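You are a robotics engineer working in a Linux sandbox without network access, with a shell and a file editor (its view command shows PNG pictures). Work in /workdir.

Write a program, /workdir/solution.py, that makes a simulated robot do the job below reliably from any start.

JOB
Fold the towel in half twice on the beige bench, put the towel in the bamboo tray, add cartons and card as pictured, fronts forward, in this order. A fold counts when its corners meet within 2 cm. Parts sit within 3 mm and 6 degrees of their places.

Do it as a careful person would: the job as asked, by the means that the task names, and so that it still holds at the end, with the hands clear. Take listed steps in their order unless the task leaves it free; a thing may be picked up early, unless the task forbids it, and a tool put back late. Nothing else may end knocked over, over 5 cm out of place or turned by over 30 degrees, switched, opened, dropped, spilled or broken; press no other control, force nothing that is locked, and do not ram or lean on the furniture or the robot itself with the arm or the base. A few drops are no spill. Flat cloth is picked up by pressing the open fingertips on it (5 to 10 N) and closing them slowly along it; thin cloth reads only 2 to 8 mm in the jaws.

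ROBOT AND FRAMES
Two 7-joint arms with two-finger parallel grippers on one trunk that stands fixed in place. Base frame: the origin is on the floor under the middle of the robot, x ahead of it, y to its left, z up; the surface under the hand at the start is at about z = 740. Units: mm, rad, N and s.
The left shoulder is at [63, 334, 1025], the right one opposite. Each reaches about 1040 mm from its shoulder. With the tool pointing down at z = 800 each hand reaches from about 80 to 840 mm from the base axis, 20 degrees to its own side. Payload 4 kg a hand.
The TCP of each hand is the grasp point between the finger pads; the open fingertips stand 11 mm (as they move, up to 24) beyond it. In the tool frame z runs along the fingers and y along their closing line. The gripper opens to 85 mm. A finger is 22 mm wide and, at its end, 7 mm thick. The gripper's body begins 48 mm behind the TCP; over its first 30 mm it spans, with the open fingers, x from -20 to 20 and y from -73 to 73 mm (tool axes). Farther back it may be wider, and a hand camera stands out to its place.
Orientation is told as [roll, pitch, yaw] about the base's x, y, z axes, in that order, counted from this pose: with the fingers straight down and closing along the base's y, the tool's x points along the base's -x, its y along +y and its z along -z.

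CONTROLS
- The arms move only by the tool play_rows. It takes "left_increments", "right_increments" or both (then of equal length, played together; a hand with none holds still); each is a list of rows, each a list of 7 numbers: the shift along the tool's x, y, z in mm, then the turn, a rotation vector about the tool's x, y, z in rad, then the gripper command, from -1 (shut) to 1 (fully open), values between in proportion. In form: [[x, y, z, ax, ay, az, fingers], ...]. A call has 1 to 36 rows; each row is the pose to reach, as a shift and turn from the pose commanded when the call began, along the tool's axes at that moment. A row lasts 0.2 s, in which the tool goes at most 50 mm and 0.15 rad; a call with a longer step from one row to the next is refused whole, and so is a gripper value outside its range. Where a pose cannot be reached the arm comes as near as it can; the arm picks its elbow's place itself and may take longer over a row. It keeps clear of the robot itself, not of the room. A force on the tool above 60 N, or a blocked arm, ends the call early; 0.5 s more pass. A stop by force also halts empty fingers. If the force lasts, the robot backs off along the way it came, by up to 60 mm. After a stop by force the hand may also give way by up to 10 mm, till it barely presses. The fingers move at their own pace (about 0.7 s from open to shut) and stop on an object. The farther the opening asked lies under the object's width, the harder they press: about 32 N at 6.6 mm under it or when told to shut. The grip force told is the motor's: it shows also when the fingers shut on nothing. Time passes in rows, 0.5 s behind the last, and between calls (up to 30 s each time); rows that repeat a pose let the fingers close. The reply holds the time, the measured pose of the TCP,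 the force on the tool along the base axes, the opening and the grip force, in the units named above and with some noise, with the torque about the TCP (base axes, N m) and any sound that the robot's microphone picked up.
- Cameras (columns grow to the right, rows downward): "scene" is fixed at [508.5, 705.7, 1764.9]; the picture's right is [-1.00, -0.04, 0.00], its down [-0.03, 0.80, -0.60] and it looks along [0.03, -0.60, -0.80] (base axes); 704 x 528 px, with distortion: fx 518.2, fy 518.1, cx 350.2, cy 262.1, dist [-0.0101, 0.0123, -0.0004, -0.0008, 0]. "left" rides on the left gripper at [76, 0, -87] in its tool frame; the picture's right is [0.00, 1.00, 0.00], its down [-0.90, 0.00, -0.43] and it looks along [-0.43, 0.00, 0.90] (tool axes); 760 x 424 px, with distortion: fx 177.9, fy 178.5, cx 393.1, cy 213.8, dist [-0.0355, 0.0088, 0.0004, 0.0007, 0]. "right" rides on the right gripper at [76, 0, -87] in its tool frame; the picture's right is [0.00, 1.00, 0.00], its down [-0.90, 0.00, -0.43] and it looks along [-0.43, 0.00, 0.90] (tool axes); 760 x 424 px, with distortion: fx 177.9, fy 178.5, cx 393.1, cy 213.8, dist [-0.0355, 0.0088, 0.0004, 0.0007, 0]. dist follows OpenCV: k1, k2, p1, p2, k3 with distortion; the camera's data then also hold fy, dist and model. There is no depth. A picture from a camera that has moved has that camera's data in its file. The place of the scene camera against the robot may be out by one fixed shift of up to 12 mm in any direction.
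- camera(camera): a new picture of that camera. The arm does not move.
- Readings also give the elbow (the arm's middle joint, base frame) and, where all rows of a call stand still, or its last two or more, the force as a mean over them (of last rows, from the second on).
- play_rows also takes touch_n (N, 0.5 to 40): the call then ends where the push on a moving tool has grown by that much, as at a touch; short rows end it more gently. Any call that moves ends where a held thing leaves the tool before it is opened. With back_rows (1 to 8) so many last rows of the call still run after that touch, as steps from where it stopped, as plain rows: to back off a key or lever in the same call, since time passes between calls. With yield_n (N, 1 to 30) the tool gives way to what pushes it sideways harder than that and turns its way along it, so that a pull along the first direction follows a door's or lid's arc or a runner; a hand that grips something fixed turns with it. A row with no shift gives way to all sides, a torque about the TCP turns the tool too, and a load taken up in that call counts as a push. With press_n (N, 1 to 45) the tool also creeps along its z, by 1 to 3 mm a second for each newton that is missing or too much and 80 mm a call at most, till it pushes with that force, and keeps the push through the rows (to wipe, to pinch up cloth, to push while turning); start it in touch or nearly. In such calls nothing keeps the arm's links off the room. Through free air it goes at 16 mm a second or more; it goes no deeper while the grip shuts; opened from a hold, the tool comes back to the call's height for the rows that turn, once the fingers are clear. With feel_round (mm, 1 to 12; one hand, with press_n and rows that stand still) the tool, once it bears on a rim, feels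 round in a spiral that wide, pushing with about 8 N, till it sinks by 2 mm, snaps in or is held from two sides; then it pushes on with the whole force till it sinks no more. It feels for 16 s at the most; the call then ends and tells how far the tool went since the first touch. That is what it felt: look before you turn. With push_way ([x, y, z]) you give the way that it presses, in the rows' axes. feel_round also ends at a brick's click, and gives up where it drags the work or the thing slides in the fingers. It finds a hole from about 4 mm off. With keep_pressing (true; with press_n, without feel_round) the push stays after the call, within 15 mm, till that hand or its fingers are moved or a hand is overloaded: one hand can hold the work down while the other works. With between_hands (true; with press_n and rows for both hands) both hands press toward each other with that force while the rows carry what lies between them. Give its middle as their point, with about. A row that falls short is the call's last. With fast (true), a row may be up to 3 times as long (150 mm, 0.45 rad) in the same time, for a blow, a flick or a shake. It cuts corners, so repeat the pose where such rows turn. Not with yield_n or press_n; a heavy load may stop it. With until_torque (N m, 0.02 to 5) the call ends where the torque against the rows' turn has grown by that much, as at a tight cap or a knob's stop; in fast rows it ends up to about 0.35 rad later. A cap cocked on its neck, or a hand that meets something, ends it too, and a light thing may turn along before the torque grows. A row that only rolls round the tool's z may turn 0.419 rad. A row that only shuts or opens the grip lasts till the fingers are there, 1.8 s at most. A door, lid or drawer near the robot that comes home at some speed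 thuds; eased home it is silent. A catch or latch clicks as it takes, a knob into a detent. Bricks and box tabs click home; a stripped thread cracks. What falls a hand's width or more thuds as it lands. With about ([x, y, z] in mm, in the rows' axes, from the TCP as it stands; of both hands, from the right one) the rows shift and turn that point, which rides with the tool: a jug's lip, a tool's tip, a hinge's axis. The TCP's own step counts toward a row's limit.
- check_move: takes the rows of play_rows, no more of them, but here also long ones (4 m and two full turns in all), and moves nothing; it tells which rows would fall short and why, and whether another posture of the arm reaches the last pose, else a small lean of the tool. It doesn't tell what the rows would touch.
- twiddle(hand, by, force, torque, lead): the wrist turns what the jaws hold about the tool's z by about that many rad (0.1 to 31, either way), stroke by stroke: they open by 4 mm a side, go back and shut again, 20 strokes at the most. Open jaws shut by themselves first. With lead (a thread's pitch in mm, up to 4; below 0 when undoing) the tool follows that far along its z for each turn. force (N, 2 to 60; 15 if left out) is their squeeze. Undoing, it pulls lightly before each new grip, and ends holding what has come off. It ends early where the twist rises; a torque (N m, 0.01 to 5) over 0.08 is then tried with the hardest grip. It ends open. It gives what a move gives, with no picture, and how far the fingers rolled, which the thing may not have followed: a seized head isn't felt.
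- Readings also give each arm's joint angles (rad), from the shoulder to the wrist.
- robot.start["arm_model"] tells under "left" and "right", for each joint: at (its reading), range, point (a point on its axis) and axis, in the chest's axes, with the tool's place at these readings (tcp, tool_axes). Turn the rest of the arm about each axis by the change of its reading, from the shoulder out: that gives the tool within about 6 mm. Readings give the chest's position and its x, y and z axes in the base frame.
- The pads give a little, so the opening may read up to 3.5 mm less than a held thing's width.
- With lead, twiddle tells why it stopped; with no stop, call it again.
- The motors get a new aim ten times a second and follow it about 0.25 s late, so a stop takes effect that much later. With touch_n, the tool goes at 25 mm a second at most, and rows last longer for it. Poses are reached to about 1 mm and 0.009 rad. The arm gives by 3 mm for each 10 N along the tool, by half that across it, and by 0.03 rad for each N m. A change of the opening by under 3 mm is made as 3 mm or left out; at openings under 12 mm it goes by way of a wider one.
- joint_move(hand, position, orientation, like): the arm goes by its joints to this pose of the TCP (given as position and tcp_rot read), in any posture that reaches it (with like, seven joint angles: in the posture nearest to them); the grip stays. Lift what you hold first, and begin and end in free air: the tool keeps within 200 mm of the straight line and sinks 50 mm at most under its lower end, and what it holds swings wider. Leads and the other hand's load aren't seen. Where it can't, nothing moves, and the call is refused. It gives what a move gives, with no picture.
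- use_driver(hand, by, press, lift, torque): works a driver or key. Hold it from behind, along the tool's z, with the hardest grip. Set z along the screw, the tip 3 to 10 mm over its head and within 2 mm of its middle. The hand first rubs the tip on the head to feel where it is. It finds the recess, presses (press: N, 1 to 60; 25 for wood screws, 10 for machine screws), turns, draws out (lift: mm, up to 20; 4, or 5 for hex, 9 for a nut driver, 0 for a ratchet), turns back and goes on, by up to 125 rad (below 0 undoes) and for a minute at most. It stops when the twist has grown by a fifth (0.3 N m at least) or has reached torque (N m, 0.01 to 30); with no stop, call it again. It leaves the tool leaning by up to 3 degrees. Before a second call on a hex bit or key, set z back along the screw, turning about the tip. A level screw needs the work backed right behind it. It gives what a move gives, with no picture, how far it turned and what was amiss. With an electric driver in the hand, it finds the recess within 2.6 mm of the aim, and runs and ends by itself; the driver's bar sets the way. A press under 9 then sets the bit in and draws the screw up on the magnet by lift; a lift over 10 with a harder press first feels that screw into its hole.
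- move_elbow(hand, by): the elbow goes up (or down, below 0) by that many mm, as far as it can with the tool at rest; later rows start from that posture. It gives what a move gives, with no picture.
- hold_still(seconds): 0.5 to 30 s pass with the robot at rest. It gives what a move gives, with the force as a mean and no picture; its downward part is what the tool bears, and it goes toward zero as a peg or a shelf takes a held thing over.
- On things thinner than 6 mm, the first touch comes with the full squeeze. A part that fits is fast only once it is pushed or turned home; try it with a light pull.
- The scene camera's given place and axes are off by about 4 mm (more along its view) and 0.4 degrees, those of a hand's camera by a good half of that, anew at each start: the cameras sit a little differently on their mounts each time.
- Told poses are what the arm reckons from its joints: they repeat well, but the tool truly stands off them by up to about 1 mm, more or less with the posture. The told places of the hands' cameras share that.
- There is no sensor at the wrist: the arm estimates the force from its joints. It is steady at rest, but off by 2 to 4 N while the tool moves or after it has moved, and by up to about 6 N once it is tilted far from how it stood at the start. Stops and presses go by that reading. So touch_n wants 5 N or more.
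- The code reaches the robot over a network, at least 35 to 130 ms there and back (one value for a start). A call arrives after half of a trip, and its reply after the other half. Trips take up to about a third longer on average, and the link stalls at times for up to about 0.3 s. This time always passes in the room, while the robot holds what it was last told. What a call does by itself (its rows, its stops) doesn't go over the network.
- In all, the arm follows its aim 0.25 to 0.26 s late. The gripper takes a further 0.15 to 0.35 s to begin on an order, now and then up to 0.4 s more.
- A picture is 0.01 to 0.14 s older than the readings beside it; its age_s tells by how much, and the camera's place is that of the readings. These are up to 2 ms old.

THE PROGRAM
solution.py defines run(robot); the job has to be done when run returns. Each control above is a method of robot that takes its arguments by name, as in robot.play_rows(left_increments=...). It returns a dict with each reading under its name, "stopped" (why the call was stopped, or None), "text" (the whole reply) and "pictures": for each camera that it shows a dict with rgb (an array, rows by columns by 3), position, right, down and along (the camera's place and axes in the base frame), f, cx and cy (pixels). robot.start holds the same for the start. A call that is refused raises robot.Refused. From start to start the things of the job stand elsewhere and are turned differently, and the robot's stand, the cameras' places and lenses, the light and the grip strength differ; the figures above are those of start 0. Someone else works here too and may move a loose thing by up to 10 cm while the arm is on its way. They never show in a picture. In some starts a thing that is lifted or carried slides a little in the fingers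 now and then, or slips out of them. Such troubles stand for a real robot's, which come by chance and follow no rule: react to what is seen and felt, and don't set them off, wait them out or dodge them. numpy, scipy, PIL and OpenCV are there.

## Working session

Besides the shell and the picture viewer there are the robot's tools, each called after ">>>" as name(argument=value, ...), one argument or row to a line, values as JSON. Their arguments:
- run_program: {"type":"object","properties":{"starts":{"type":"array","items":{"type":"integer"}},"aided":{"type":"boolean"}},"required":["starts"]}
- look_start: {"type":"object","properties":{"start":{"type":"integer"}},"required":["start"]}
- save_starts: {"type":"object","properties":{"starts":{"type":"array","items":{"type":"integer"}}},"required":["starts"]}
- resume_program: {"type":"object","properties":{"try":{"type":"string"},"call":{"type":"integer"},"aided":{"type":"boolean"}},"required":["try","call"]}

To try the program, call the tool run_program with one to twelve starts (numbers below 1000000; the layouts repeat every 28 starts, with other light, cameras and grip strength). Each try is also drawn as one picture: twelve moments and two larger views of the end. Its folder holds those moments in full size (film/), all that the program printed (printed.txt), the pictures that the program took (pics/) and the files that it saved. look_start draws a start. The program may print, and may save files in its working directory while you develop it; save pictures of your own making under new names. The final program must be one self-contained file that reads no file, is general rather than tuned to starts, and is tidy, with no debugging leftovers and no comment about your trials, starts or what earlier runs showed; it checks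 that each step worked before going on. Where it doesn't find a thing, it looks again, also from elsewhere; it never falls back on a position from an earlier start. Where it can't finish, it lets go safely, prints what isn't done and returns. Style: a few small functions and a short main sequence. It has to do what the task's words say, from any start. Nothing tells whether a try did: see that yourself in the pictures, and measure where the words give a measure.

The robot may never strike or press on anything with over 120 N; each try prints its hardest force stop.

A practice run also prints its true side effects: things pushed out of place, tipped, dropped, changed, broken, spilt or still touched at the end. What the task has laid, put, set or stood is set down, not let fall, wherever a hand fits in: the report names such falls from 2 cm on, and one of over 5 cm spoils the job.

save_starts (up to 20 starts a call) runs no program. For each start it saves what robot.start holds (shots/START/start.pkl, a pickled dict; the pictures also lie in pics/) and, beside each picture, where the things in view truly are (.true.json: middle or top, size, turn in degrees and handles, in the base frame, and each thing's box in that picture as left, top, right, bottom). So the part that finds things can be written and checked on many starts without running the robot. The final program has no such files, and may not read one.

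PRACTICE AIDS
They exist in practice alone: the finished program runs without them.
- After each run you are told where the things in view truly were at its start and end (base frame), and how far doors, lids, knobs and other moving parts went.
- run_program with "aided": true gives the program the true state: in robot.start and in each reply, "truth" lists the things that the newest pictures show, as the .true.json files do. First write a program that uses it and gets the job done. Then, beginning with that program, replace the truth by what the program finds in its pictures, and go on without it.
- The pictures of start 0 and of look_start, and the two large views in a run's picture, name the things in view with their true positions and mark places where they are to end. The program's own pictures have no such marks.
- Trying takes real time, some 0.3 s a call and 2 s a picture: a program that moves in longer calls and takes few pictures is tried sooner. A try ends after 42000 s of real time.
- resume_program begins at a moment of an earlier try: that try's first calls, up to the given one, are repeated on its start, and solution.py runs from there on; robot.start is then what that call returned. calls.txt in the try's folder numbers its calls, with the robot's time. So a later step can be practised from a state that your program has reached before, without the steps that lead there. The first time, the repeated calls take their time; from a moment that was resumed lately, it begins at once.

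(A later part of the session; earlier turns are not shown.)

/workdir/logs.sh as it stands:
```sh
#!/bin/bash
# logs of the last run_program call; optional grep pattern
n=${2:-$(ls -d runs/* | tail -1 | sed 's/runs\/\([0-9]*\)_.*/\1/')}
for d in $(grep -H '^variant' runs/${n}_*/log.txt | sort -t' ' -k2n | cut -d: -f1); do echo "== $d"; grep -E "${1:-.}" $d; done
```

```bash
cd /workdir; ls; ls src dev; wc -l src/*.py; cat src/a_motion.py
```

```text
__pycache__
build.sh
dev
dv.py
g.sh
logs.sh
mont.py
ms.py
order.sh
pics
runs
shots
show.py
solution.py
src
start0
t_a.py
t_b.py
t_c.py
t_d.py
t_e.py
t_m.py
t_s.py
v
vis.py
dev:
d_towel_v1.py
d_towel_v2.py
d_towel_v3.py
e1.py
e10.py
e2.py
e3.py
e4.py
e5.py
e6.py
e7.py
e8.py
e9.py
f1.py
f2.py
g1.py
g2.py
g3.py
g4.py
g5.py
lib0.py

src:
a_motion.py
b_vision.py
c_things.py
d_towel.py
dbg.py
e_items.py
  176 src/a_motion.py
  140 src/b_vision.py
  117 src/c_things.py
  174 src/d_towel.py
   67 src/dbg.py
  190 src/e_items.py
  864 total
"""Fold a towel twice, lay it in the tray, then stand two cartons and a price card in the tray."""
import copy

import cv2
import numpy as np
from scipy.spatial.transform import Rotation

X, Y, Z = np.eye(3)
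BENCH = 740.0
CLEAR = 915.0
SHOULDER = {'left': np.array([63.0, 334.0, 1025.0]), 'right': np.array([63.0, -334.0, 1025.0])}
SIDE = {'left': 1, 'right': -1}
WRIST_BACK = 310.0
FULL_REACH = 728.0
FINGERS_DOWN = np.diag([-1.0, 1.0, -1.0])


class Trouble(Exception):
    """A step that did not work."""


# ---------------------------------------------------------------- moving the arms
# A pose is [x, y, z, yaw, lean about base x, lean about base y, opening], in mm and degrees.
# A place is a 4 x 4 matrix.

def at(point, z):
    return np.array([point[0], point[1], z], float)


def heading(yaw):
    return np.array([np.cos(np.radians(yaw)), np.sin(np.radians(yaw)), 0.0])


def turned(degrees):
    return Rotation.from_rotvec(degrees, degrees=True).as_matrix()


def nearest_turn(angle, to, period=360.0):
    return angle - period * np.round((angle - to) / period)


def axes_of(pose):
    return turned([pose[4], pose[5], 0]) @ turned(Z * pose[3]) @ FINGERS_DOWN


def pose_of(point, yaw, opening, lean=(0, 0), tip=(0, 0, 0)):
    """The pose that puts the tool's point `tip` at `point`."""
    pose = np.array([*point, yaw, lean[0], lean[1], opening], float)
    pose[:3] -= axes_of(pose) @ tip
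    return pose


def changed(pose, by=(0, 0, 0), z=None, opening=None):
    pose = np.array(pose, float)
    pose[:3] += by
    pose[2] = pose[2] if z is None else z
    pose[6] = pose[6] if opening is None else opening
    return pose


def place_of(point, yaw=0.0, axes=None):
    place = np.eye(4)
    place[:3, :3] = turned(Z * yaw) if axes is None else axes
    place[:3, 3] = point
    return place


def carried(place, points):
    return np.asarray(points, float) @ place[:3, :3].T + place[:3, 3]


def yaw_of(place):
    return np.degrees(np.arctan2(place[1, 0], place[0, 0]))


def tool_place(pose):
    return place_of(pose[:3], axes=axes_of(pose))


def tool_pose(hand, place, opening, last_joint=0.0):
    """The pose for a place of the tool, its yaw wound as that angle of the last joint has it."""
    axes = place[:3, :3] @ FINGERS_DOWN
    normal = np.cross(Z, axes[:, 2])
    lean = normal / max(np.linalg.norm(normal), 1e-9) * np.degrees(np.arctan2(np.linalg.norm(normal), axes[2, 2]))
    outward = place[:3, 3] - SHOULDER[hand]
    wound = np.degrees(np.arctan2(outward[1], outward[0]) + SIDE[hand] * (np.pi - last_joint))
    return np.array([*place[:3, 3], nearest_turn(yaw_of(turned(-lean) @ axes), wound), lean[0], lean[1], opening])


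def to_wrist(hand, pose):
    return pose[:3] - WRIST_BACK * axes_of(pose)[:, 2] - SHOULDER[hand]


def stretch(hand, poses):
    return max(np.linalg.norm(to_wrist(hand, pose)) for pose in poses)


def within_reach(hand, pose, reach=FULL_REACH):
    """The pose, drawn level toward the shoulder as far as the arm's length asks."""
    wrist = to_wrist(hand, pose)
    spare = np.sqrt(reach ** 2 - wrist[2] ** 2) / np.linalg.norm(wrist[:2])
    return changed(pose, by=at(wrist, 0) * min(0.0, spare - 1))


class Arms:
    """Moves the hands through lists of poses and keeps the newest readings."""

    def __init__(self, robot):
        self.robot, self.reading = robot, dict(robot.start)
        self.opening = {hand: 85.0 for hand in SIDE}
        self.mount = {}

    def pose(self, hand):
        axes = Rotation.from_euler('xyz', self.reading[hand + '_tcp_rot']).as_matrix() @ FINGERS_DOWN
        place = place_of(self.reading[hand + '_position'], axes=axes)
        return tool_pose(hand, place, self.opening[hand], self.reading[hand + '_joint angles'][6])

    def width(self, hand):
        return self.reading[hand + '_gripper_width']

    def play(self, paths, step=45.0, **options):
        """Takes each hand through its poses; returns why the move ended early, or None."""
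        rows = {hand: [self.pose(hand)] for hand in paths}
        for leg in zip(*paths.values()):
            spans = [goal - rows[hand][-1] for hand, goal in zip(paths, leg)]
            count = max(max(np.linalg.norm(s[:3]) / step, np.linalg.norm(s[3:6]) / 7.0, 1) for s in spans)
            for hand, goal in zip(paths, leg):
                rows[hand] += list(np.linspace(rows[hand][-1], goal, int(np.ceil(count)) + 1)[1:])
        for first in range(1, len(rows[hand]), 36):
            part = {hand: [within_reach(hand, pose) for pose in path[first:first + 36]] for hand, path in rows.items()}
            try:
                self.reading.update(self.robot.play_rows(
                    **{hand + '_increments': self._increments(hand, path) for hand, path in part.items()}, **options))
            except self.robot.Refused as refusal:
                return str(refusal)
            self.opening.update({hand: path[-1][6] for hand, path in part.items()})
            if self.reading['stopped']:
                return self.reading['stopped']
            if 'press_n' not in options and any(np.abs(self.pose(hand) - path[-1]).max() > 20 for hand, path in part.items()):
                return 'a pose was not reached'
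        return None

    def _increments(self, hand, path):
        now = self.pose(hand)
        back = axes_of(now).T
        return [[*(back @ (pose[:3] - now[:3])).tolist(), *Rotation.from_matrix(back @ axes_of(pose)).as_rotvec().tolist(),
                 float(np.clip(pose[6] / 42.5 - 1, -1, 1))] for pose in path]

    def both(self, paths, **options):
        why = self.play(paths, **options)
        if why:
            raise Trouble(why)

    def move(self, hand, *poses, **options):
        self.both({hand: poses}, **options)

    def feel(self, hand, pose):
        """Moves slowly toward the pose, till the tool touches something; tells whether it did."""
        return self.play({hand: [pose]}, step=5, touch_n=6) is not None

    def grip(self, hand, opening):
        self.move(hand, changed(self.pose(hand), opening=opening))

    def travel(self, hand, pose):
        """Takes an empty hand up, over everything on the bench, and down to the pose."""
        now = self.pose(hand)
        self.move(hand, changed(now, z=max(now[2], CLEAR)), changed(pose, z=max(pose[2], CLEAR)), pose)

    def picture(self, camera):
        return self.robot.camera(camera=camera)['pictures'][camera]

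    def view(self, hand):
        picture, pose = self.picture(hand), self.pose(hand)
        if hand not in self.mount and self.width(hand) > 84:
            self.mount.update(camera_mount(hand, picture, pose))
        return View(picture, pose, self.mount.get(hand), self.width(hand))
```

```bash
cd /workdir; cat src/d_towel.py; cat dev/g5.py; cat src/dbg.py; cat g.sh
```

```text
# ---------------------------------------------------------------- finding the towel
# The towel's origin is its middle on the bench, x the way that runs most nearly ahead.

TOWEL = np.array([317.0, 314.0])
FLAT = [('teal', block(*np.outer(TOWEL, (-0.5, 0.5)), (0, 5)), True)]


def largest(mask):
    """The mask's largest patch, filled in."""
    contours = cv2.findContours(mask.astype(np.uint8), cv2.RETR_EXTERNAL, cv2.CHAIN_APPROX_NONE)[0]
    return cv2.drawContours(np.zeros(mask.shape, np.uint8), sorted(contours, key=cv2.contourArea)[-1:], -1, 1, cv2.FILLED)


def grown(mask, pixels):
    return cv2.dilate(mask, cv2.getStructuringElement(cv2.MORPH_ELLIPSE, (2 * pixels + 1,) * 2))


class Cloth:
    """The towel in a view: the tightest rectangle round it, how well it fills that, and its white stripes."""

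    def __init__(self, view, height):
        points = grid(place_of(Z * (BENCH + height)), np.arange(150, 1100, 1.5), np.arange(-550, 750, 1.5))
        rgb = view.flat(view.without().rgb, points)
        near = largest(grown((view.flat(view.colour('teal'), points) > 0.5).astype(np.uint8), 9))
        if near.sum() < 3000:
            raise Trouble('the towel is not in view')
        red, _, blue = cv2.split(rgb / np.nanmedian(rgb[grown(near, 6) > near], axis=0))
        mask = largest((blue - red > 0.19) & (near > 0))
        self.points, self.white = points[mask > 0], points[(mask > 0) & (red > 0.65)]
        self.whole = not np.isnan(red[grown(mask, 3) > 0]).any()
        middle, size, angle = cv2.minAreaRect(self.points[:, :2].astype(np.float32))
        self.place = place_of(at(middle, BENCH), nearest_turn(angle, 0, 90))
        self.size = np.ptp(carried(np.linalg.inv(self.place), self.points), axis=0)[:2] + 1
        self.fill = len(self.points) * 1.5 ** 2 / self.size.prod()


# ---------------------------------------------------------------- folding the towel and laying it in the tray

PARKED = {'left': pose_of([400, 540, 1020], 90, 85), 'right': pose_of([340, -540, 1020], -90, 85)}


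def touching(hand, place, point, yaw, lean, opening, edge=0.0):
    """The pose with the fingertips, or their `edge` along tool x, at a point of the place; all in that place's axes."""
    axes = turned(Y * lean[1]) @ turned(X * lean[0]) @ turned(Z * yaw) @ FINGERS_DOWN
    return tool_pose(hand, place @ place_of(point - axes @ [edge, 0, 23.5 - opening ** 2 / 580], axes=axes), opening)


def pressing(arms, paths, force):
    down = np.mean([-axes_of(arms.pose(hand))[2] for hand in paths], axis=0)
    arms.both(paths, press_n=force, push_way=down.tolist(), step=10)


def press_on(arms, poses, force):
    arms.both({hand: [pose] for hand, pose in poses.items()})
    for _ in range(3):
        pressing(arms, {hand: [arms.pose(hand)] * 5 for hand in poses}, force)
        if all(arms.reading[hand + '_ft_force'][2] > 0.7 * force for hand in poses):
            return


def pinch(arms, poses, force):
    """Presses the open fingertips on the cloth and closes them along it; returns the thinnest hold."""
    press_on(arms, poses, force)
    wide = max(pose[6] for pose in poses.values())
    openings = [*np.linspace(wide, 14, int(np.ceil((wide - 14) / 9)) + 1)[1:], 0, 0]
    pressing(arms, {hand: [changed(arms.pose(hand), opening=opening) for opening in openings] for hand in poses}, force)
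    for _ in range(3):
        if max(arms.width(hand) for hand in poses) > 26:
            pressing(arms, {hand: [arms.pose(hand)] * 5 for hand in poses}, force / 2)
    return min(arms.width(hand) for hand in poses)


def find_towel(arms, point, height, above):
    """The towel, seen whole from right above by the left hand."""
    for _ in range(5):
        pose = touching('left', place_of(at(point, BENCH)), np.array([0, 0.55 * above, above]), 90, (-22, 0), 85)
        arms.travel('left', within_reach('left', pose, 715))
        view = arms.view('left')
        cloth = Cloth(view, height)
        if cloth.whole:
            return cloth, view
        point, above = cloth.place[:2, 3], min(above + 30, 300)
    raise Trouble('the towel was not seen whole')


def slide_towel(arms, towel, goal):
    """Draws the flat towel to the goal under the left hand's fingertips."""
    way = at(goal, BENCH) - towel[:3, 3]
    yaw = nearest_turn(np.degrees(np.arctan2(way[1], way[0])), 30, 180)
    start = pose_of(towel[:3, 3] + way * 120 / np.linalg.norm(way) + Z * 27, yaw, 60)
    arms.travel('left', changed(start, by=Z * 60))
    press_on(arms, {'left': start}, 6)
    pressing(arms, {'left': [changed(arms.pose('left'), by=way)]}, 6)
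    arms.move('left', changed(arms.pose('left'), z=CLEAR))


def on_middle_line(place, *steps):
    """Both hands' paths near their own side edges of the towel, leaning outward."""
    def pose(hand, ahead, height, opening, forward=0.0):
        return touching(hand, place, np.array([ahead, 132 * SIDE[hand], height]), 90 * SIDE[hand], (-22 * SIDE[hand], -forward), opening, -11)

    return {hand: [pose(hand, *step) for step in steps] for hand in SIDE}


def flat_towel(view, place):
    return fit([view.without()], [('teal', block(*np.outer(TOWEL, (-0.5, 0.5)), (0, 5)), True)], place, (10, 10, 0.1, 0, 0, 3))


def fold_once(arms, towel, strip):
    """Lifts the towel by its middle line with both hands and lays it down doubled, the crease toward the robot."""
    arms.both(on_middle_line(towel, (0, 150, 85)))
    seen, share = fit([arms.view(hand).without() for hand in SIDE], FLAT, towel, (10, 10, 0.1, 0, 0, 3))
    note('seen', seen[:2, 3], '%.1f %.2f' % (yaw_of(seen), share))
    if share < 0.45 or np.linalg.norm(seen[:3, 3] - towel[:3, 3]) > 12:
        raise Trouble('the towel is no longer where it was')
    if pinch(arms, {hand: on_middle_line(seen, (P[hand], 9, 32))[hand][0] for hand in SIDE}, 7) < 2:
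        raise Trouble('the towel was not pinched up')
    lift, swing = on_middle_line(seen, (0, 184, 0)), on_middle_line(strip, (260, 174, 0, 28))
    arms.both({hand: lift[hand] + swing[hand] for hand in SIDE}, step=35)
    arms.both(on_middle_line(strip, (210, 151, 0, 28), (160, 141, 0, 28), (125, 127, 0, 22), (90, 105, 0, 17), (-40, 16, 0, 10)), step=17)
    arms.both(on_middle_line(strip, (-40, 17, 30, 10), (-44, 38, 30), *P['stroke']), step=14)
    arms.both({hand: [changed(arms.pose(hand), z=CLEAR)] for hand in SIDE})


def fold_again(arms, strip, length):
    """With the left hand, turns the strip's right end over onto its left end."""
    def on_strip(along, height, lean, opening=0):
        return touching('left', strip, np.array([P['off'] + P['dx'] * along / length, along - length / 2, height]), 180, (lean, 0), opening)

    W, al = P['W2'], P['al']
    mid = P['a'] - W / 2
    arms.travel('left', on_strip(mid, 110, al, W))
    pinch(arms, {'left': on_strip(mid, 15, al, W)}, P['F2'])
    radius = (length - P['back'] - mid) / 2
    arc = [on_strip(mid + radius * (1 - np.cos(t)), 8 + (P['h'] - 8) * t / np.pi + (radius - 12) * np.sin(t), al + (P['be'] - al) * min(1, t / 2.2))
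           for t in np.linspace(0, np.pi, 31)[1:]]
    if P['H']:
        up = [on_strip(mid + (z - 8) * min(1, 0.5 + z / 300), z, 0) for z in np.linspace(8, P['H'], 20)[1:]]
        arms.move('left', *up, step=15); arms.picture('right', 'arc1'); corners_now('top'); note('w', arms.width('left'))
        arms.move('left', *[pose for pose in up[::-1] if pose[2] > arc[14][2] + 10], *arc[14:22], step=15)
    else:
        arms.move('left', *arc[:6], step=15); arms.picture('left', 'arc1'); corners_now('arc1'); note('w', arms.width('left'))
        arms.move('left', *arc[6:22], step=15)
    arms.move('left', *arc[22:], step=15); arms.picture('left', 'arc3'); arms.picture('right', 'arc3'); corners_now('arc3')
    end = length - P['back']
    arms.move('left', on_strip(end + 8, P['h'] + 8, P['be'], 30), on_strip(end + 8, P['h'] + 8, P['be'], 30), on_strip(end + 55, P['h'] + 25, P['be'], 30), on_strip(end + 55, 150, P['be'], 30), step=15)


def lay_in_tray(arms, stack, tray):
    """With the right hand, takes the folded towel near its last crease and trails it into the tray."""
    def at_point(place, along, height, opening=0, tilt=0):
        return touching('right', place, np.array([0, along - 80.0, height]), -180, (tilt, -lean), opening)

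    q, W, al = P['q'], P['W'], P['al3']
    for lean in range(0, 30, 3):
        if stretch('right', [at_point(stack, q, z) for z in (20, 100)]) < 722:
            break
    note('lean', lean)
    arms.travel('right', at_point(stack, q, 100, W, al))
    if pinch(arms, {'right': at_point(stack, q, 28, W, al)}, P['F']) < 2:
        raise Trouble('not all layers of the towel were pinched up')
    low = arms.pose('right')[2] - BENCH - 23.5
    q = max(q + P['dq'], 12); h = P['h3']
    arms.move('right', changed(arms.pose('right'), z=805), at_point(tray, 250, h), at_point(tray, q + 40, h), step=15)
    arms.picture('left', 'pinch3'); note('w', arms.width('right'))
    arms.move('right', at_point(tray, q, low + 10), step=15)
    if al:
        arms.move('right', at_point(tray, q + 3, low + 14, 34), at_point(tray, q + 3, low + 14, 34))
    else:
        pressing(arms, {'right': [arms.pose('right')] * 4}, P['F4'])
        pressing(arms, {'right': [changed(arms.pose('right'), opening=opening) for opening in (30, 45, W + 8)]}, P['F4'])
    arms.move('right', changed(arms.pose('right'), z=CLEAR), step=30)
def show(c): log('cloth', c.place[:2,3], '%.1f'%yaw_of(c.place), c.size, '%.2f'%c.fill, c.whole); return c
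def first_fold(a):
    a.move('left',PARKED['left'])
    tray,_ = find_tray(a)
    home=tray[:2,3]+[40,350]; spot=tray[:2,3]+[70,370]
    for _ in range(3):
        c,v=find_towel(a,spot,5,260); show(c)
        towel,share=flat_towel(v,c.place); log('towel',towel[:2,3],'%.1f %.2f'%(yaw_of(towel),share),TRUTH['towel']['centre'])
        far=max(stretch(h,p) for h,p in on_middle_line(towel,(0,9,32),(0,184,0)).items())
        if far<720: break
        log('# slide',far,home); slide_towel(a,towel,home); spot=home
    xs=np.clip(tray[0,3]-60,415,560); y0=max(tray[1,3]+170,16,554-np.sqrt(705**2-(xs+30-63)**2)); strip=place_of([xs,y0+157,BENCH])
    fold_once(a,towel,strip)
    a.both({'right':[pose_of([xs-120,y0-380,935],-90,85,(35,0))],'left':[changed(a.pose('left'))]})
    return tray,strip
traced('pinch')
def run(robot):
    V=variant(12); log('variant', V); a = Arms(robot); P.clear()
    P.update(off=0,dx=3,h=28,left=3,right=-1,dq=0,h3=72,F4=4,al=8,be=-25,al3=0)
    P['a'],P['W2'],P['F2']=[(29,40,18),(33,44,20),(30,36,18)][V%3]
    P['back']=P['a']+12
    P['H'],P['drag']=[(230,0),(255,0),(280,0),(0,3)][V//3]
    P['q'],P['W'],P['F']=[(38,50,20),(38,44,20)][V%2]
    log('# par',*list(P.values())[11:])
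    P['stroke']=[]
    try:
        tray,strip=first_fold(a)
        c,_=find_towel(a,strip[:2,3]+[38,0],8,170); show(c); corners_now('fold1')
        if P['drag']:
            p=touching('left',c.place,np.array([45,110,14.]),180,(0,0),0); F=[2,4,8][V%3]
            a.travel('left',changed(p,by=Z*40)); press_on(a,{'left':p},F); pressing(a,{'left':[changed(a.pose('left'),by=Y*d) for d in (3,6,9,12)]},F); a.move('left',changed(a.pose('left'),z=CLEAR))
            c,_=find_towel(a,strip[:2,3]+[38,0],8,170); show(c); corners_now('fold1')
        fold_again(a,c.place,c.size[1]-5)
        c,_=find_towel(a,c.place[:2,3]+[0,75],15,150); show(c); corners_now('fold2')
        a.move('left',pose_of([strip[0,3],max(strip[1,3]+223,420),960],90,85,(-40,0)))
        lay_in_tray(a,c.place,tray)
        t0=tray; tray,v=find_tray(a,tray); c=show(Cloth(v,20)); corners_now('tray'); log('# in tray',carried(np.linalg.inv(tray),c.place[:3,3])[:2],'%.1f'%(yaw_of(c.place)-yaw_of(tray)),'moved',(tray-t0)[:2,3])
    except Trouble as t: print('NOT DONE', t); log('! NOT DONE',t)
    except Exception: log('! CRASH',traceback.format_exc())
    finally: save()


# ---- development overlay
import traceback, os, pickle, time, builtins
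np.set_printoptions(precision=1, suppress=True, linewidth=220)
_log = open('log.txt', 'w'); _shots = []
def log(*a): builtins.print(*a, file=_log, flush=True)
def variant(n):
    for k in range(n):
        try:
            os.close(os.open('/tmp/variant_%d' % k, os.O_CREAT | os.O_EXCL)); return k
        except FileExistsError: pass
    return 0
def thing(T, name, key='centre'):
    T = T['truth'] if isinstance(T, dict) and 'truth' in T else T
    T = T.get('things', []) if isinstance(T, dict) else (T or [])
    return next((t for t in T if t['name'] == name and key in t), None)
_play, _TAG, TRUTH = Arms.play, [''], {}
def note_truth(r):
    T = r.get('truth'); T = T.get('things', []) if isinstance(T, dict) else (T or [])
    for t in T: TRUTH[t['name'] + ('' if 'centre' in t else ' top')] = t
def _dplay(self, paths, step=45.0, **o):
    r = _play(self, paths, step, **o); L = self.reading; note_truth(L)
    extra = [l[:200] for l in L['text'].split('\n') if not l.startswith(('left_', 'right_', 'chest', 'clock')) and 'joints allow' not in l]
    log('  [%.0f]' % L['clock'], ' | '.join('%s %s e=%s F=%s w=%s ff=%s q7=%.1f q3=%.1f' % (h[0], np.round(self.pose(h)[:6]).astype(int).tolist(), np.round((self.pose(h) - paths[h][-1])[:6], 1).tolist(), L[h + '_ft_force'], L[h + '_gripper_width'], L[h + '_finger_force'], L[h + '_joint angles'][6], L[h + '_joint angles'][2]) for h in paths).replace(', ', ','), list(o), r or '', 'NOTE %s' % extra if extra else '')
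    return r
def _dpicture(self, camera, tag=None):
    import sys
    r = self.robot.camera(camera=camera); note_truth(r); pic = r['pictures'][camera]
    tag = tag or sys._getframe(1).f_code.co_name + ':' + sys._getframe(2).f_code.co_name
    log('  pic', len(_shots), camera, tag)
    _shots.append(dict(tag=tag, cam=camera, pic=pic, truth=r.get('truth'), pose={h: self.pose(h) for h in SIDE}, width={h: self.width(h) for h in SIDE}))
    return pic
Arms.play, Arms.picture = _dplay, _dpicture
def save():
    out = []
    for s in _shots:
        s = dict(s); s['pic'] = dict(s['pic']); s['pic']['rgb'] = cv2.imencode('.png', s['pic']['rgb'])[1]; out.append(s)
    pickle.dump(out, open('shots.pkl', 'wb'))
def note(*a): log('#', *a)
def traced(*names):
    def fmt(v):
        if isinstance(v, np.ndarray) and v.shape == (4, 4): return '<%.1f,%.1f,%.1f|%.1f>' % (*v[:3, 3], yaw_of(v))
        if isinstance(v, Item): return v.colour
        if isinstance(v, (tuple, list)): return '(' + ','.join(fmt(k) for k in v[:6]) + ')'
        if isinstance(v, (View, Arms)): return ''
        if isinstance(v, (float, np.floating)): return '%.2f' % v
        if isinstance(v, np.ndarray): return str(np.round(v, 2).tolist()).replace(', ', ',')[:200]
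        return str(v)[:200]
    for n in names:
        def wrap(f, n=n):
            def g(*a, **k):
                try: r = f(*a, **k)
                except Trouble as t: log('!', n, str(t)[:150]); raise
                log('>', n, *[fmt(x) for x in a if isinstance(x, (Item, str))], '=', fmt(r)); return r
            return g
        if n in globals(): globals()[n] = wrap(globals()[n])
P = dict(m=2, dx=2, back=50, lean=0)
def corners_now(tag, ref=None):
    T = TRUTH.get('towel')
    if not T or 'own_corners' not in T: log('GAP', tag, 'unknown'); return None
    O = np.array(T['own_corners'], float)
    if tag == 'fold1':
        log('GAP1 top-bottom right', (O[2] - O[1]).astype(int).tolist(), 'left', (O[3] - O[0]).astype(int).tolist(), 'at', O[0].astype(int).tolist(), 'top', T['top_z'])
    else:
        log('GAP', tag, '%.0f' % max(np.linalg.norm(p[:2] - q[:2]) for p in O for q in O), 'rel', (O - [*O[0, :2], 740]).astype(int).tolist(), 'top', T['top_z'])
    return O
#!/bin/bash
./logs.sh 'GAP|!|Error|# par|# w|> pinch|in tray' $1 | grep -v 'GAP arc\|GAP over' | sed -E "s/top-bottom //; s/ at \[[^]]*\]//; s/, /,/g; s/rel \[\[0,0,[0-9]*\],//; s/\]\] top/]/; s/> pinch = /p/; s/# //; s/GAP ?//; s/\.0\b//g; s/== runs\/[0-9]*_start([0-9]*).*/@\1/" | tr '\n' ' ' | tr '@' '\n'; echo
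```

```bash
cd /workdir; cat src/b_vision.py src/c_things.py
```

```text
# ---------------------------------------------------------------- pictures
# A shape is a list of (shade, points, closed): a convex body or an open chain of edges, inside
# which the named shade is stronger than outside.

def block(xs, ys, zs):
    return np.array([[x, y, z] for x in xs for y in ys for z in zs], float)


SHADES = {
    'dark': lambda r, g, b: -(r + g + b) / 3,
    'teal': lambda r, g, b: g - r,
    'blue': lambda r, g, b: b - r,
    'pink': lambda r, g, b: 1.5 * (r + b - 2 * g),
    'yellow': lambda r, g, b: 200 * (g - b) / (g + b + 30),
    'bamboo': lambda r, g, b: 250 * (r - b) / (r + b + 30),
}
# Colours by log(red / green), log(blue / green) and the brightest channel.
COLOURS = {
    'teal': lambda r, b, top: (r < -0.27) & (b < 0.02 - 0.2 * r) & (b > -0.15) & (top > 25),
    'blue': lambda r, b, top: (r < -0.15) & (b > 0.04 - 0.25 * r) & (b > 0.13) & (top > 30),
    'pink': lambda r, b, top: (r + b > 0.075) & (r > -0.04) & (b > -0.05) & (b < 0.24) & (top > 55),
    'yellow': lambda r, b, top: (b < -0.5 - 1.2 * np.maximum(r, 0)) & (r > -0.15) & (top > 50),
    'bamboo': lambda r, b, top: (r > 0.03) & (b < -0.24) & (r < 0.5) & (top > 40),
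    'red': lambda r, b, top: (r > 0.55) & (b < 0.3) & (top > 50),
}


class View:
    """A picture freed of distortion, with the place of its camera."""

    def __init__(self, picture, pose=None, mount=None, width=85.0):
        self.lens = np.array([[picture['f'], 0, picture['cx']], [0, picture['fy'], picture['cy']], [0, 0, 1]])
        rgb = cv2.GaussianBlur(np.asarray(picture['rgb'], np.float32), (0, 0), 0.7)
        self.rgb = sample(rgb, cv2.initUndistortRectifyMap(self.lens, np.array(picture['dist'], float), None, self.lens,
                                                           rgb.shape[1::-1], cv2.CV_32FC2)[0])
        self.axes = np.array([picture['right'], picture['down'], picture['along']], float)
        self.eye = np.array(picture['position'], float) if mount is None else carried(tool_place(pose), mount)
        finger = np.vstack([block((-12, 12), (width / 2 - 1, width / 2 + 10), (22 - width ** 2 / 600, -10)),
                            block((-20, 20), (width / 4, width / 2 + 45), (-48,))])
        bodies = [finger, finger * [1, -1, 1], block((-20, 20), (-73, 73), (-48, -78))]
        self.gripper = [] if pose is None else [carried(tool_place(pose), body) for body in bodies]

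    def without(self, *bodies):
        """The view with the gripper and the given convex bodies blanked out."""
        view = copy.copy(self)
        view.rgb = self.rgb.copy()
        for body in (*self.gripper, *bodies):
            outline = cv2.convexHull(np.clip(self.pixels(body), -3000, 3000).round().astype(np.int32))
            cv2.fillConvexPoly(view.rgb, outline, (np.nan,) * 3)
        return view

    def pixels(self, points):
        seen = (points - self.eye) @ self.axes.T @ self.lens.T
        return seen[..., :2] / np.maximum(seen[..., 2:], 1.0)

    def point(self, pixel, z):
        ray = self.axes.T @ np.linalg.solve(self.lens, [*pixel, 1.0])
        return self.eye + ray * (z - self.eye[2]) / min(ray[2], -1e-6)

    def shade(self, name):
        return SHADES[name](*cv2.split(self.rgb))

    def colour(self, name):
        r, g, b = cv2.split(self.rgb + 1)
        return COLOURS[name](np.log(r / g), np.log(b / g), np.maximum(np.maximum(r, g), b)) + 0 * g

    def flat(self, image, points):
        """The image's values at a grid of points; NaN outside the picture."""
        return sample(image, self.pixels(points))


def sample(image, pixels):
    return cv2.remap(image, pixels.astype(np.float32), None, cv2.INTER_LINEAR, borderValue=(np.nan,) * 3)


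def grid(place, xs, ys):
    return carried(place, np.stack(np.broadcast_arrays(xs[:, None], ys[None, :], 0.0), -1))


def edge_marks(view, part, place, reach):
    """Points on a part's outline, its normals in the picture, and the nearest matching edges there."""
    shade, points, closed = part
    pixels = view.pixels(carried(place, points))
    order = list(cv2.convexHull(pixels.astype(np.float32), returnPoints=False).ravel()) if closed else list(range(len(points)))
    marks, normals = [], []
    for a, b in zip(order, order[1:] + order[:closed]):
        count = int(np.clip(np.linalg.norm(pixels[b] - pixels[a]) / 3, 8, 24))
        normal = (pixels[b] - pixels[a])[::-1] * [1, -1]
        normal *= np.sign(normal @ (pixels[a] - pixels.mean(axis=0))) / (np.linalg.norm(normal) + 1e-9)
        marks += list(np.linspace(points[a], points[b], 2 * count + 1)[1::2])
        normals += [normal] * count
    marks, normals = np.array(marks), np.array(normals)
    start = view.pixels(carried(place, marks))
    steps = np.arange(-reach - 1.5, reach + 1.6, 0.5)
    profile = np.nan_to_num(sample(view.shade(shade), start[:, None] + steps[:, None] * normals[:, None]), nan=1e4)
    drop = profile[:, :-4] - profile[:, 4:]
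    peaks = drop[:, 1:-1] * (drop[:, 1:-1] >= np.maximum(drop[:, :-2], drop[:, 2:]))
    best = 1 + np.argmax(peaks * (1 - 0.4 * np.abs(steps[3:-3]) / reach), axis=1)
    before, peak, after = (drop[np.arange(len(best)), best + k] for k in (-1, 0, 1))
    visible = profile.max(axis=1) < 1e4
    found = visible & (peaks.max(axis=1) > 6)
    offset = steps[2:-2][best] + 0.25 * found * (before - after) / np.minimum(before - 2 * peak + after, -1e-6)
    return marks, normals, start + offset[:, None] * normals, found * np.sqrt(np.clip(peak / 20, 0, 1)), visible


def fit(views, shape, place, play, reaches=(7, 4, 2.5, 2)):
    """Moves a shape onto its edges, with the given play (mm and degrees, in its own axes).

    Returns the place and the share of the visible outline that lies on an edge."""
    def moved(change):
        return place @ place_of(change[:3], axes=turned(change[3:]))

    def misses(change):
        return np.concatenate([((view.pixels(carried(moved(change), marks)) - aims) * normals).sum(axis=1)
                               for view, (marks, normals, aims, _, _) in matches])

    change, play = np.zeros(6), np.maximum(play, 1e-3)
    for reach in reaches:
        matches = [(view, edge_marks(view, part, moved(change), reach)) for view in views for part in shape]
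        strength, visible = (np.concatenate([match[k] for _, match in matches]) for k in (3, 4))
        for _ in range(5):
            miss = np.where(strength > 0, misses(change), 0)
            slopes = np.stack([misses(change + step) - misses(change - step) for step in np.eye(6) * 0.05], 1) * 10
            weight = strength / (1 + (4 * miss / reach) ** 2)
            change -= np.linalg.solve(slopes.T @ (weight[:, None] * slopes) + np.diag(1 / play ** 2),
                                      slopes.T @ (weight * miss) + change / play ** 2)
    return moved(change), np.mean((strength > 0) & (np.abs(misses(change)) < 1.2)) / max(np.mean(visible), 0.3)


PAD = np.array([[-11.6, 43.3, -23], [-11.6, 42.6, 8], [10.4, 42.6, 8], [10.4, 49.6, 8], [10.4, 49.6, 1]])
FINGERS = [('dark', PAD * [1, side, 1], False) for side in (1, -1)]


def camera_mount(hand, picture, pose):
    """{hand: where its camera sits in the tool frame}, from where it sees the open fingers; empty if it doesn't."""
    view = View(picture)
    tool, share = fit([view], FINGERS, tool_place(pose), (2, 2, 2, 0, 0, 0))
    return {hand: tool[:3, :3].T @ (view.eye - tool[:3, 3])} if share > 0.7 else {}


# ---------------------------------------------------------------- finding the tray, the cartons and the card
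# The tray's origin is under the middle of the towel's compartment, x toward the pockets. An item's
# origin is the middle of its foot, x along its width, and its front faces -y.

TRAY = [('bamboo', block((-104.4, 170), (-105.2, 105.6), (0, 29)), True),
        ('bamboo', np.array([[-108, -49.7, 24.6], [-127.4, -49.7, 24.6], [-127.4, 49.7, 24.6], [-108, 49.7, 24.6]]), False),
        ('dark', block((113, 160.8), (-74, -25.9), (29.8,)), True),
        ('dark', block((115, 158.8), (7.2, 76.6), (29.8,)), True),
        ('dark', block((-120.2, -115.3), (-36.4, 36.4), (24.6,)), True)]
TRAY_FLOOR = 5.0


class Item:
    """`sunk`: how deep it sits in its seat, `hold`: how far under its top it is gripped,
    `rest`: the height of its foot and how much of it is hidden where it is found."""

    def __init__(self, name, colour, size, seat, sunk, hold, rest=(0, 0)):
        self.name, self.colour, self.size = name, colour, np.array(size, float)
        self.sunk, self.hold, self.rest = sunk, hold, rest
        self.seat = place_of([*seat, TRAY_FLOOR], -90)
        self.radius = np.hypot(*size[:2]) / 2

    def shape(self, hidden=0):
        width, depth, height = self.size
        return [(self.colour, block((-width / 2, width / 2), (-depth / 2, depth / 2), (hidden, height)), True)]


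WASH = Item('blue carton', 'blue', (44, 44, 135), (137, -50), sunk=25, hold=17)
CREAM = Item('pink carton', 'pink', (66, 40, 90), (137, 42), sunk=25, hold=6)
CARD = Item('price card', 'yellow', (70, 3, 62), (-117.7, 0), sunk=20, hold=10, rest=(5, 17))


def tray_guesses(view):
    """The likeliest places of the tray: a rim of wood with none around it."""
    xs, ys, across = np.arange(150, 950, 4.0), np.arange(-650, 350, 4.0), np.arange(-220, 221, 4.0)
    wood = np.nan_to_num(view.flat(view.colour('bamboo'), grid(place_of(Z * (BENCH + 25)), xs, ys)))
    tries = []
    for yaw in range(-32, 33, 4):
        x, y, _ = grid(place_of([0, 0, 0], -yaw), across, across).transpose(2, 0, 1)
        beyond = np.maximum(np.abs(x - 32) - 138, np.abs(y) - 106)
        rim, around = (beyond < 0) & ((beyond > -20) | (x > 100)), (beyond > 4) & (beyond < 24)
        score = cv2.filter2D(wood, -1, (rim / rim.sum() - around / around.sum()).astype(np.float32), borderType=cv2.BORDER_CONSTANT)
        row, column = np.unravel_index(np.argmax(score), score.shape)
        tries.append((score[row, column], place_of([xs[row], ys[column], BENCH], yaw)))
    return [place for _, place in sorted(tries, key=lambda each: -each[0])[:4]]


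def tray_in(view, guess=None):
    """The tray's place in the view, or None."""
    def fitted(place):
        return fit([view], TRAY, place, (10, 10, 0.5, 0, 0, 4), (9, 6, 4, 2.5, 2))

    fits = [] if guess is None else [fitted(guess)]
    if not fits or fits[0][1] < 0.7:
        fits += [fitted(fitted(place)[0]) for place in tray_guesses(view)]
    place, share = max(fits, key=lambda each: each[1])
    return place if share > 0.5 else None


def centroid(outline):
    moments = cv2.moments(outline)
    return np.array([moments['m10'], moments['m01']]) / max(moments['m00'], 1e-9)


def sightings(view, item):
    """Where the view shows the item's colour in the item's outline, as (overlap, place), best first."""
    mask = cv2.morphologyEx(np.nan_to_num(view.colour(item.colour)), cv2.MORPH_CLOSE, np.ones((3, 3)))
    corners = item.shape(item.rest[1])[0][1]
    foot, middle = BENCH + item.rest[0], BENCH + item.rest[0] + corners[:, 2].mean()
    found = []
    for contour in cv2.findContours(mask.astype(np.uint8), cv2.RETR_EXTERNAL, cv2.CHAIN_APPROX_SIMPLE)[0]:
        blob = cv2.convexHull(contour).astype(np.float32)
        aim = view.point(centroid(blob), middle)
        if cv2.contourArea(contour) < 25 or not 200 < aim[0] < 1000 or abs(aim[1]) > 750:
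            continue
        tries = []
        for yaw in range(0, 180, 10):
            place = place_of(at(aim, foot), yaw)
            for _ in range(3):
                outline = cv2.convexHull(view.pixels(carried(place, corners)).astype(np.float32))
                place[:3, 3] += aim - view.point(centroid(outline), middle)
            common = cv2.intersectConvexConvex(outline, blob)[0]
            tries.append((common / (cv2.contourArea(outline) + cv2.contourArea(blob) - common), place))
        found.append(max(tries, key=lambda each: each[0]))
    return sorted(found, key=lambda each: -each[0])


def standing(views, item, place):
    return fit(views, item.shape(item.rest[1]), place, (8, 8, 0.3, 0, 0, 8))


# Print on the cartons' tops, as (weight, half width, nearest y, farthest y): the pink carton's dark
# date line, and the blue carton's white name and the dark thumb notch at its front edge.
TOP_PRINT = {CREAM: [(-2, 17, -9, -4), (1, 17, -13, -11), (1, 17, -2, 0)],
             WASH: [(2, 11, -1.5, 1.5), (-1, 11, 4, 7), (-1, 11, -7, -4),
                    (-2.5, 2.5, -16.7, -15.7), (1.25, 2.5, -14, -13), (1.25, 2.5, -19.7, -18.7),
                    (2.5, 14, -16.7, -15.7), (-1.25, 14, -14, -13), (-1.25, 14, -19.7, -18.7)]}


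def front_scores(view, item, place, turns):
    """For each turn of the place, how much the view speaks for the item's front facing its -y."""
    scores = []
    for turn in turns:
        frame = place @ place_of(Z * item.size[2], turn)
        if item is CARD:
            facing = frame[:3, 1] @ (view.eye - frame[:3, 3]) / np.linalg.norm(view.eye - frame[:3, 3])
            face = grid(frame @ place_of(-Z * 24, axes=turned(X * 90)), np.arange(-25, 26), np.arange(-16, 17))
            red, green, _ = cv2.split(view.flat(view.rgb, face) + 10)
            printed = np.std(np.log(red / green))
            scores.append(-np.sign(facing) * np.clip(printed - 0.06, -0.06, 0.06) * (abs(facing) > 0.4))
        else:
            bright = np.log(view.rgb.max(axis=2) + 5)
            scores.append(max(sum(weight * np.mean(view.flat(bright, grid(frame, np.linspace(-half, half, 15), np.linspace(near, far, 4) + slack)))
                                  for weight, half, near, far in TOP_PRINT[item]) for slack in (-0.8, 0, 0.8)))
    return np.nan_to_num(scores)
```

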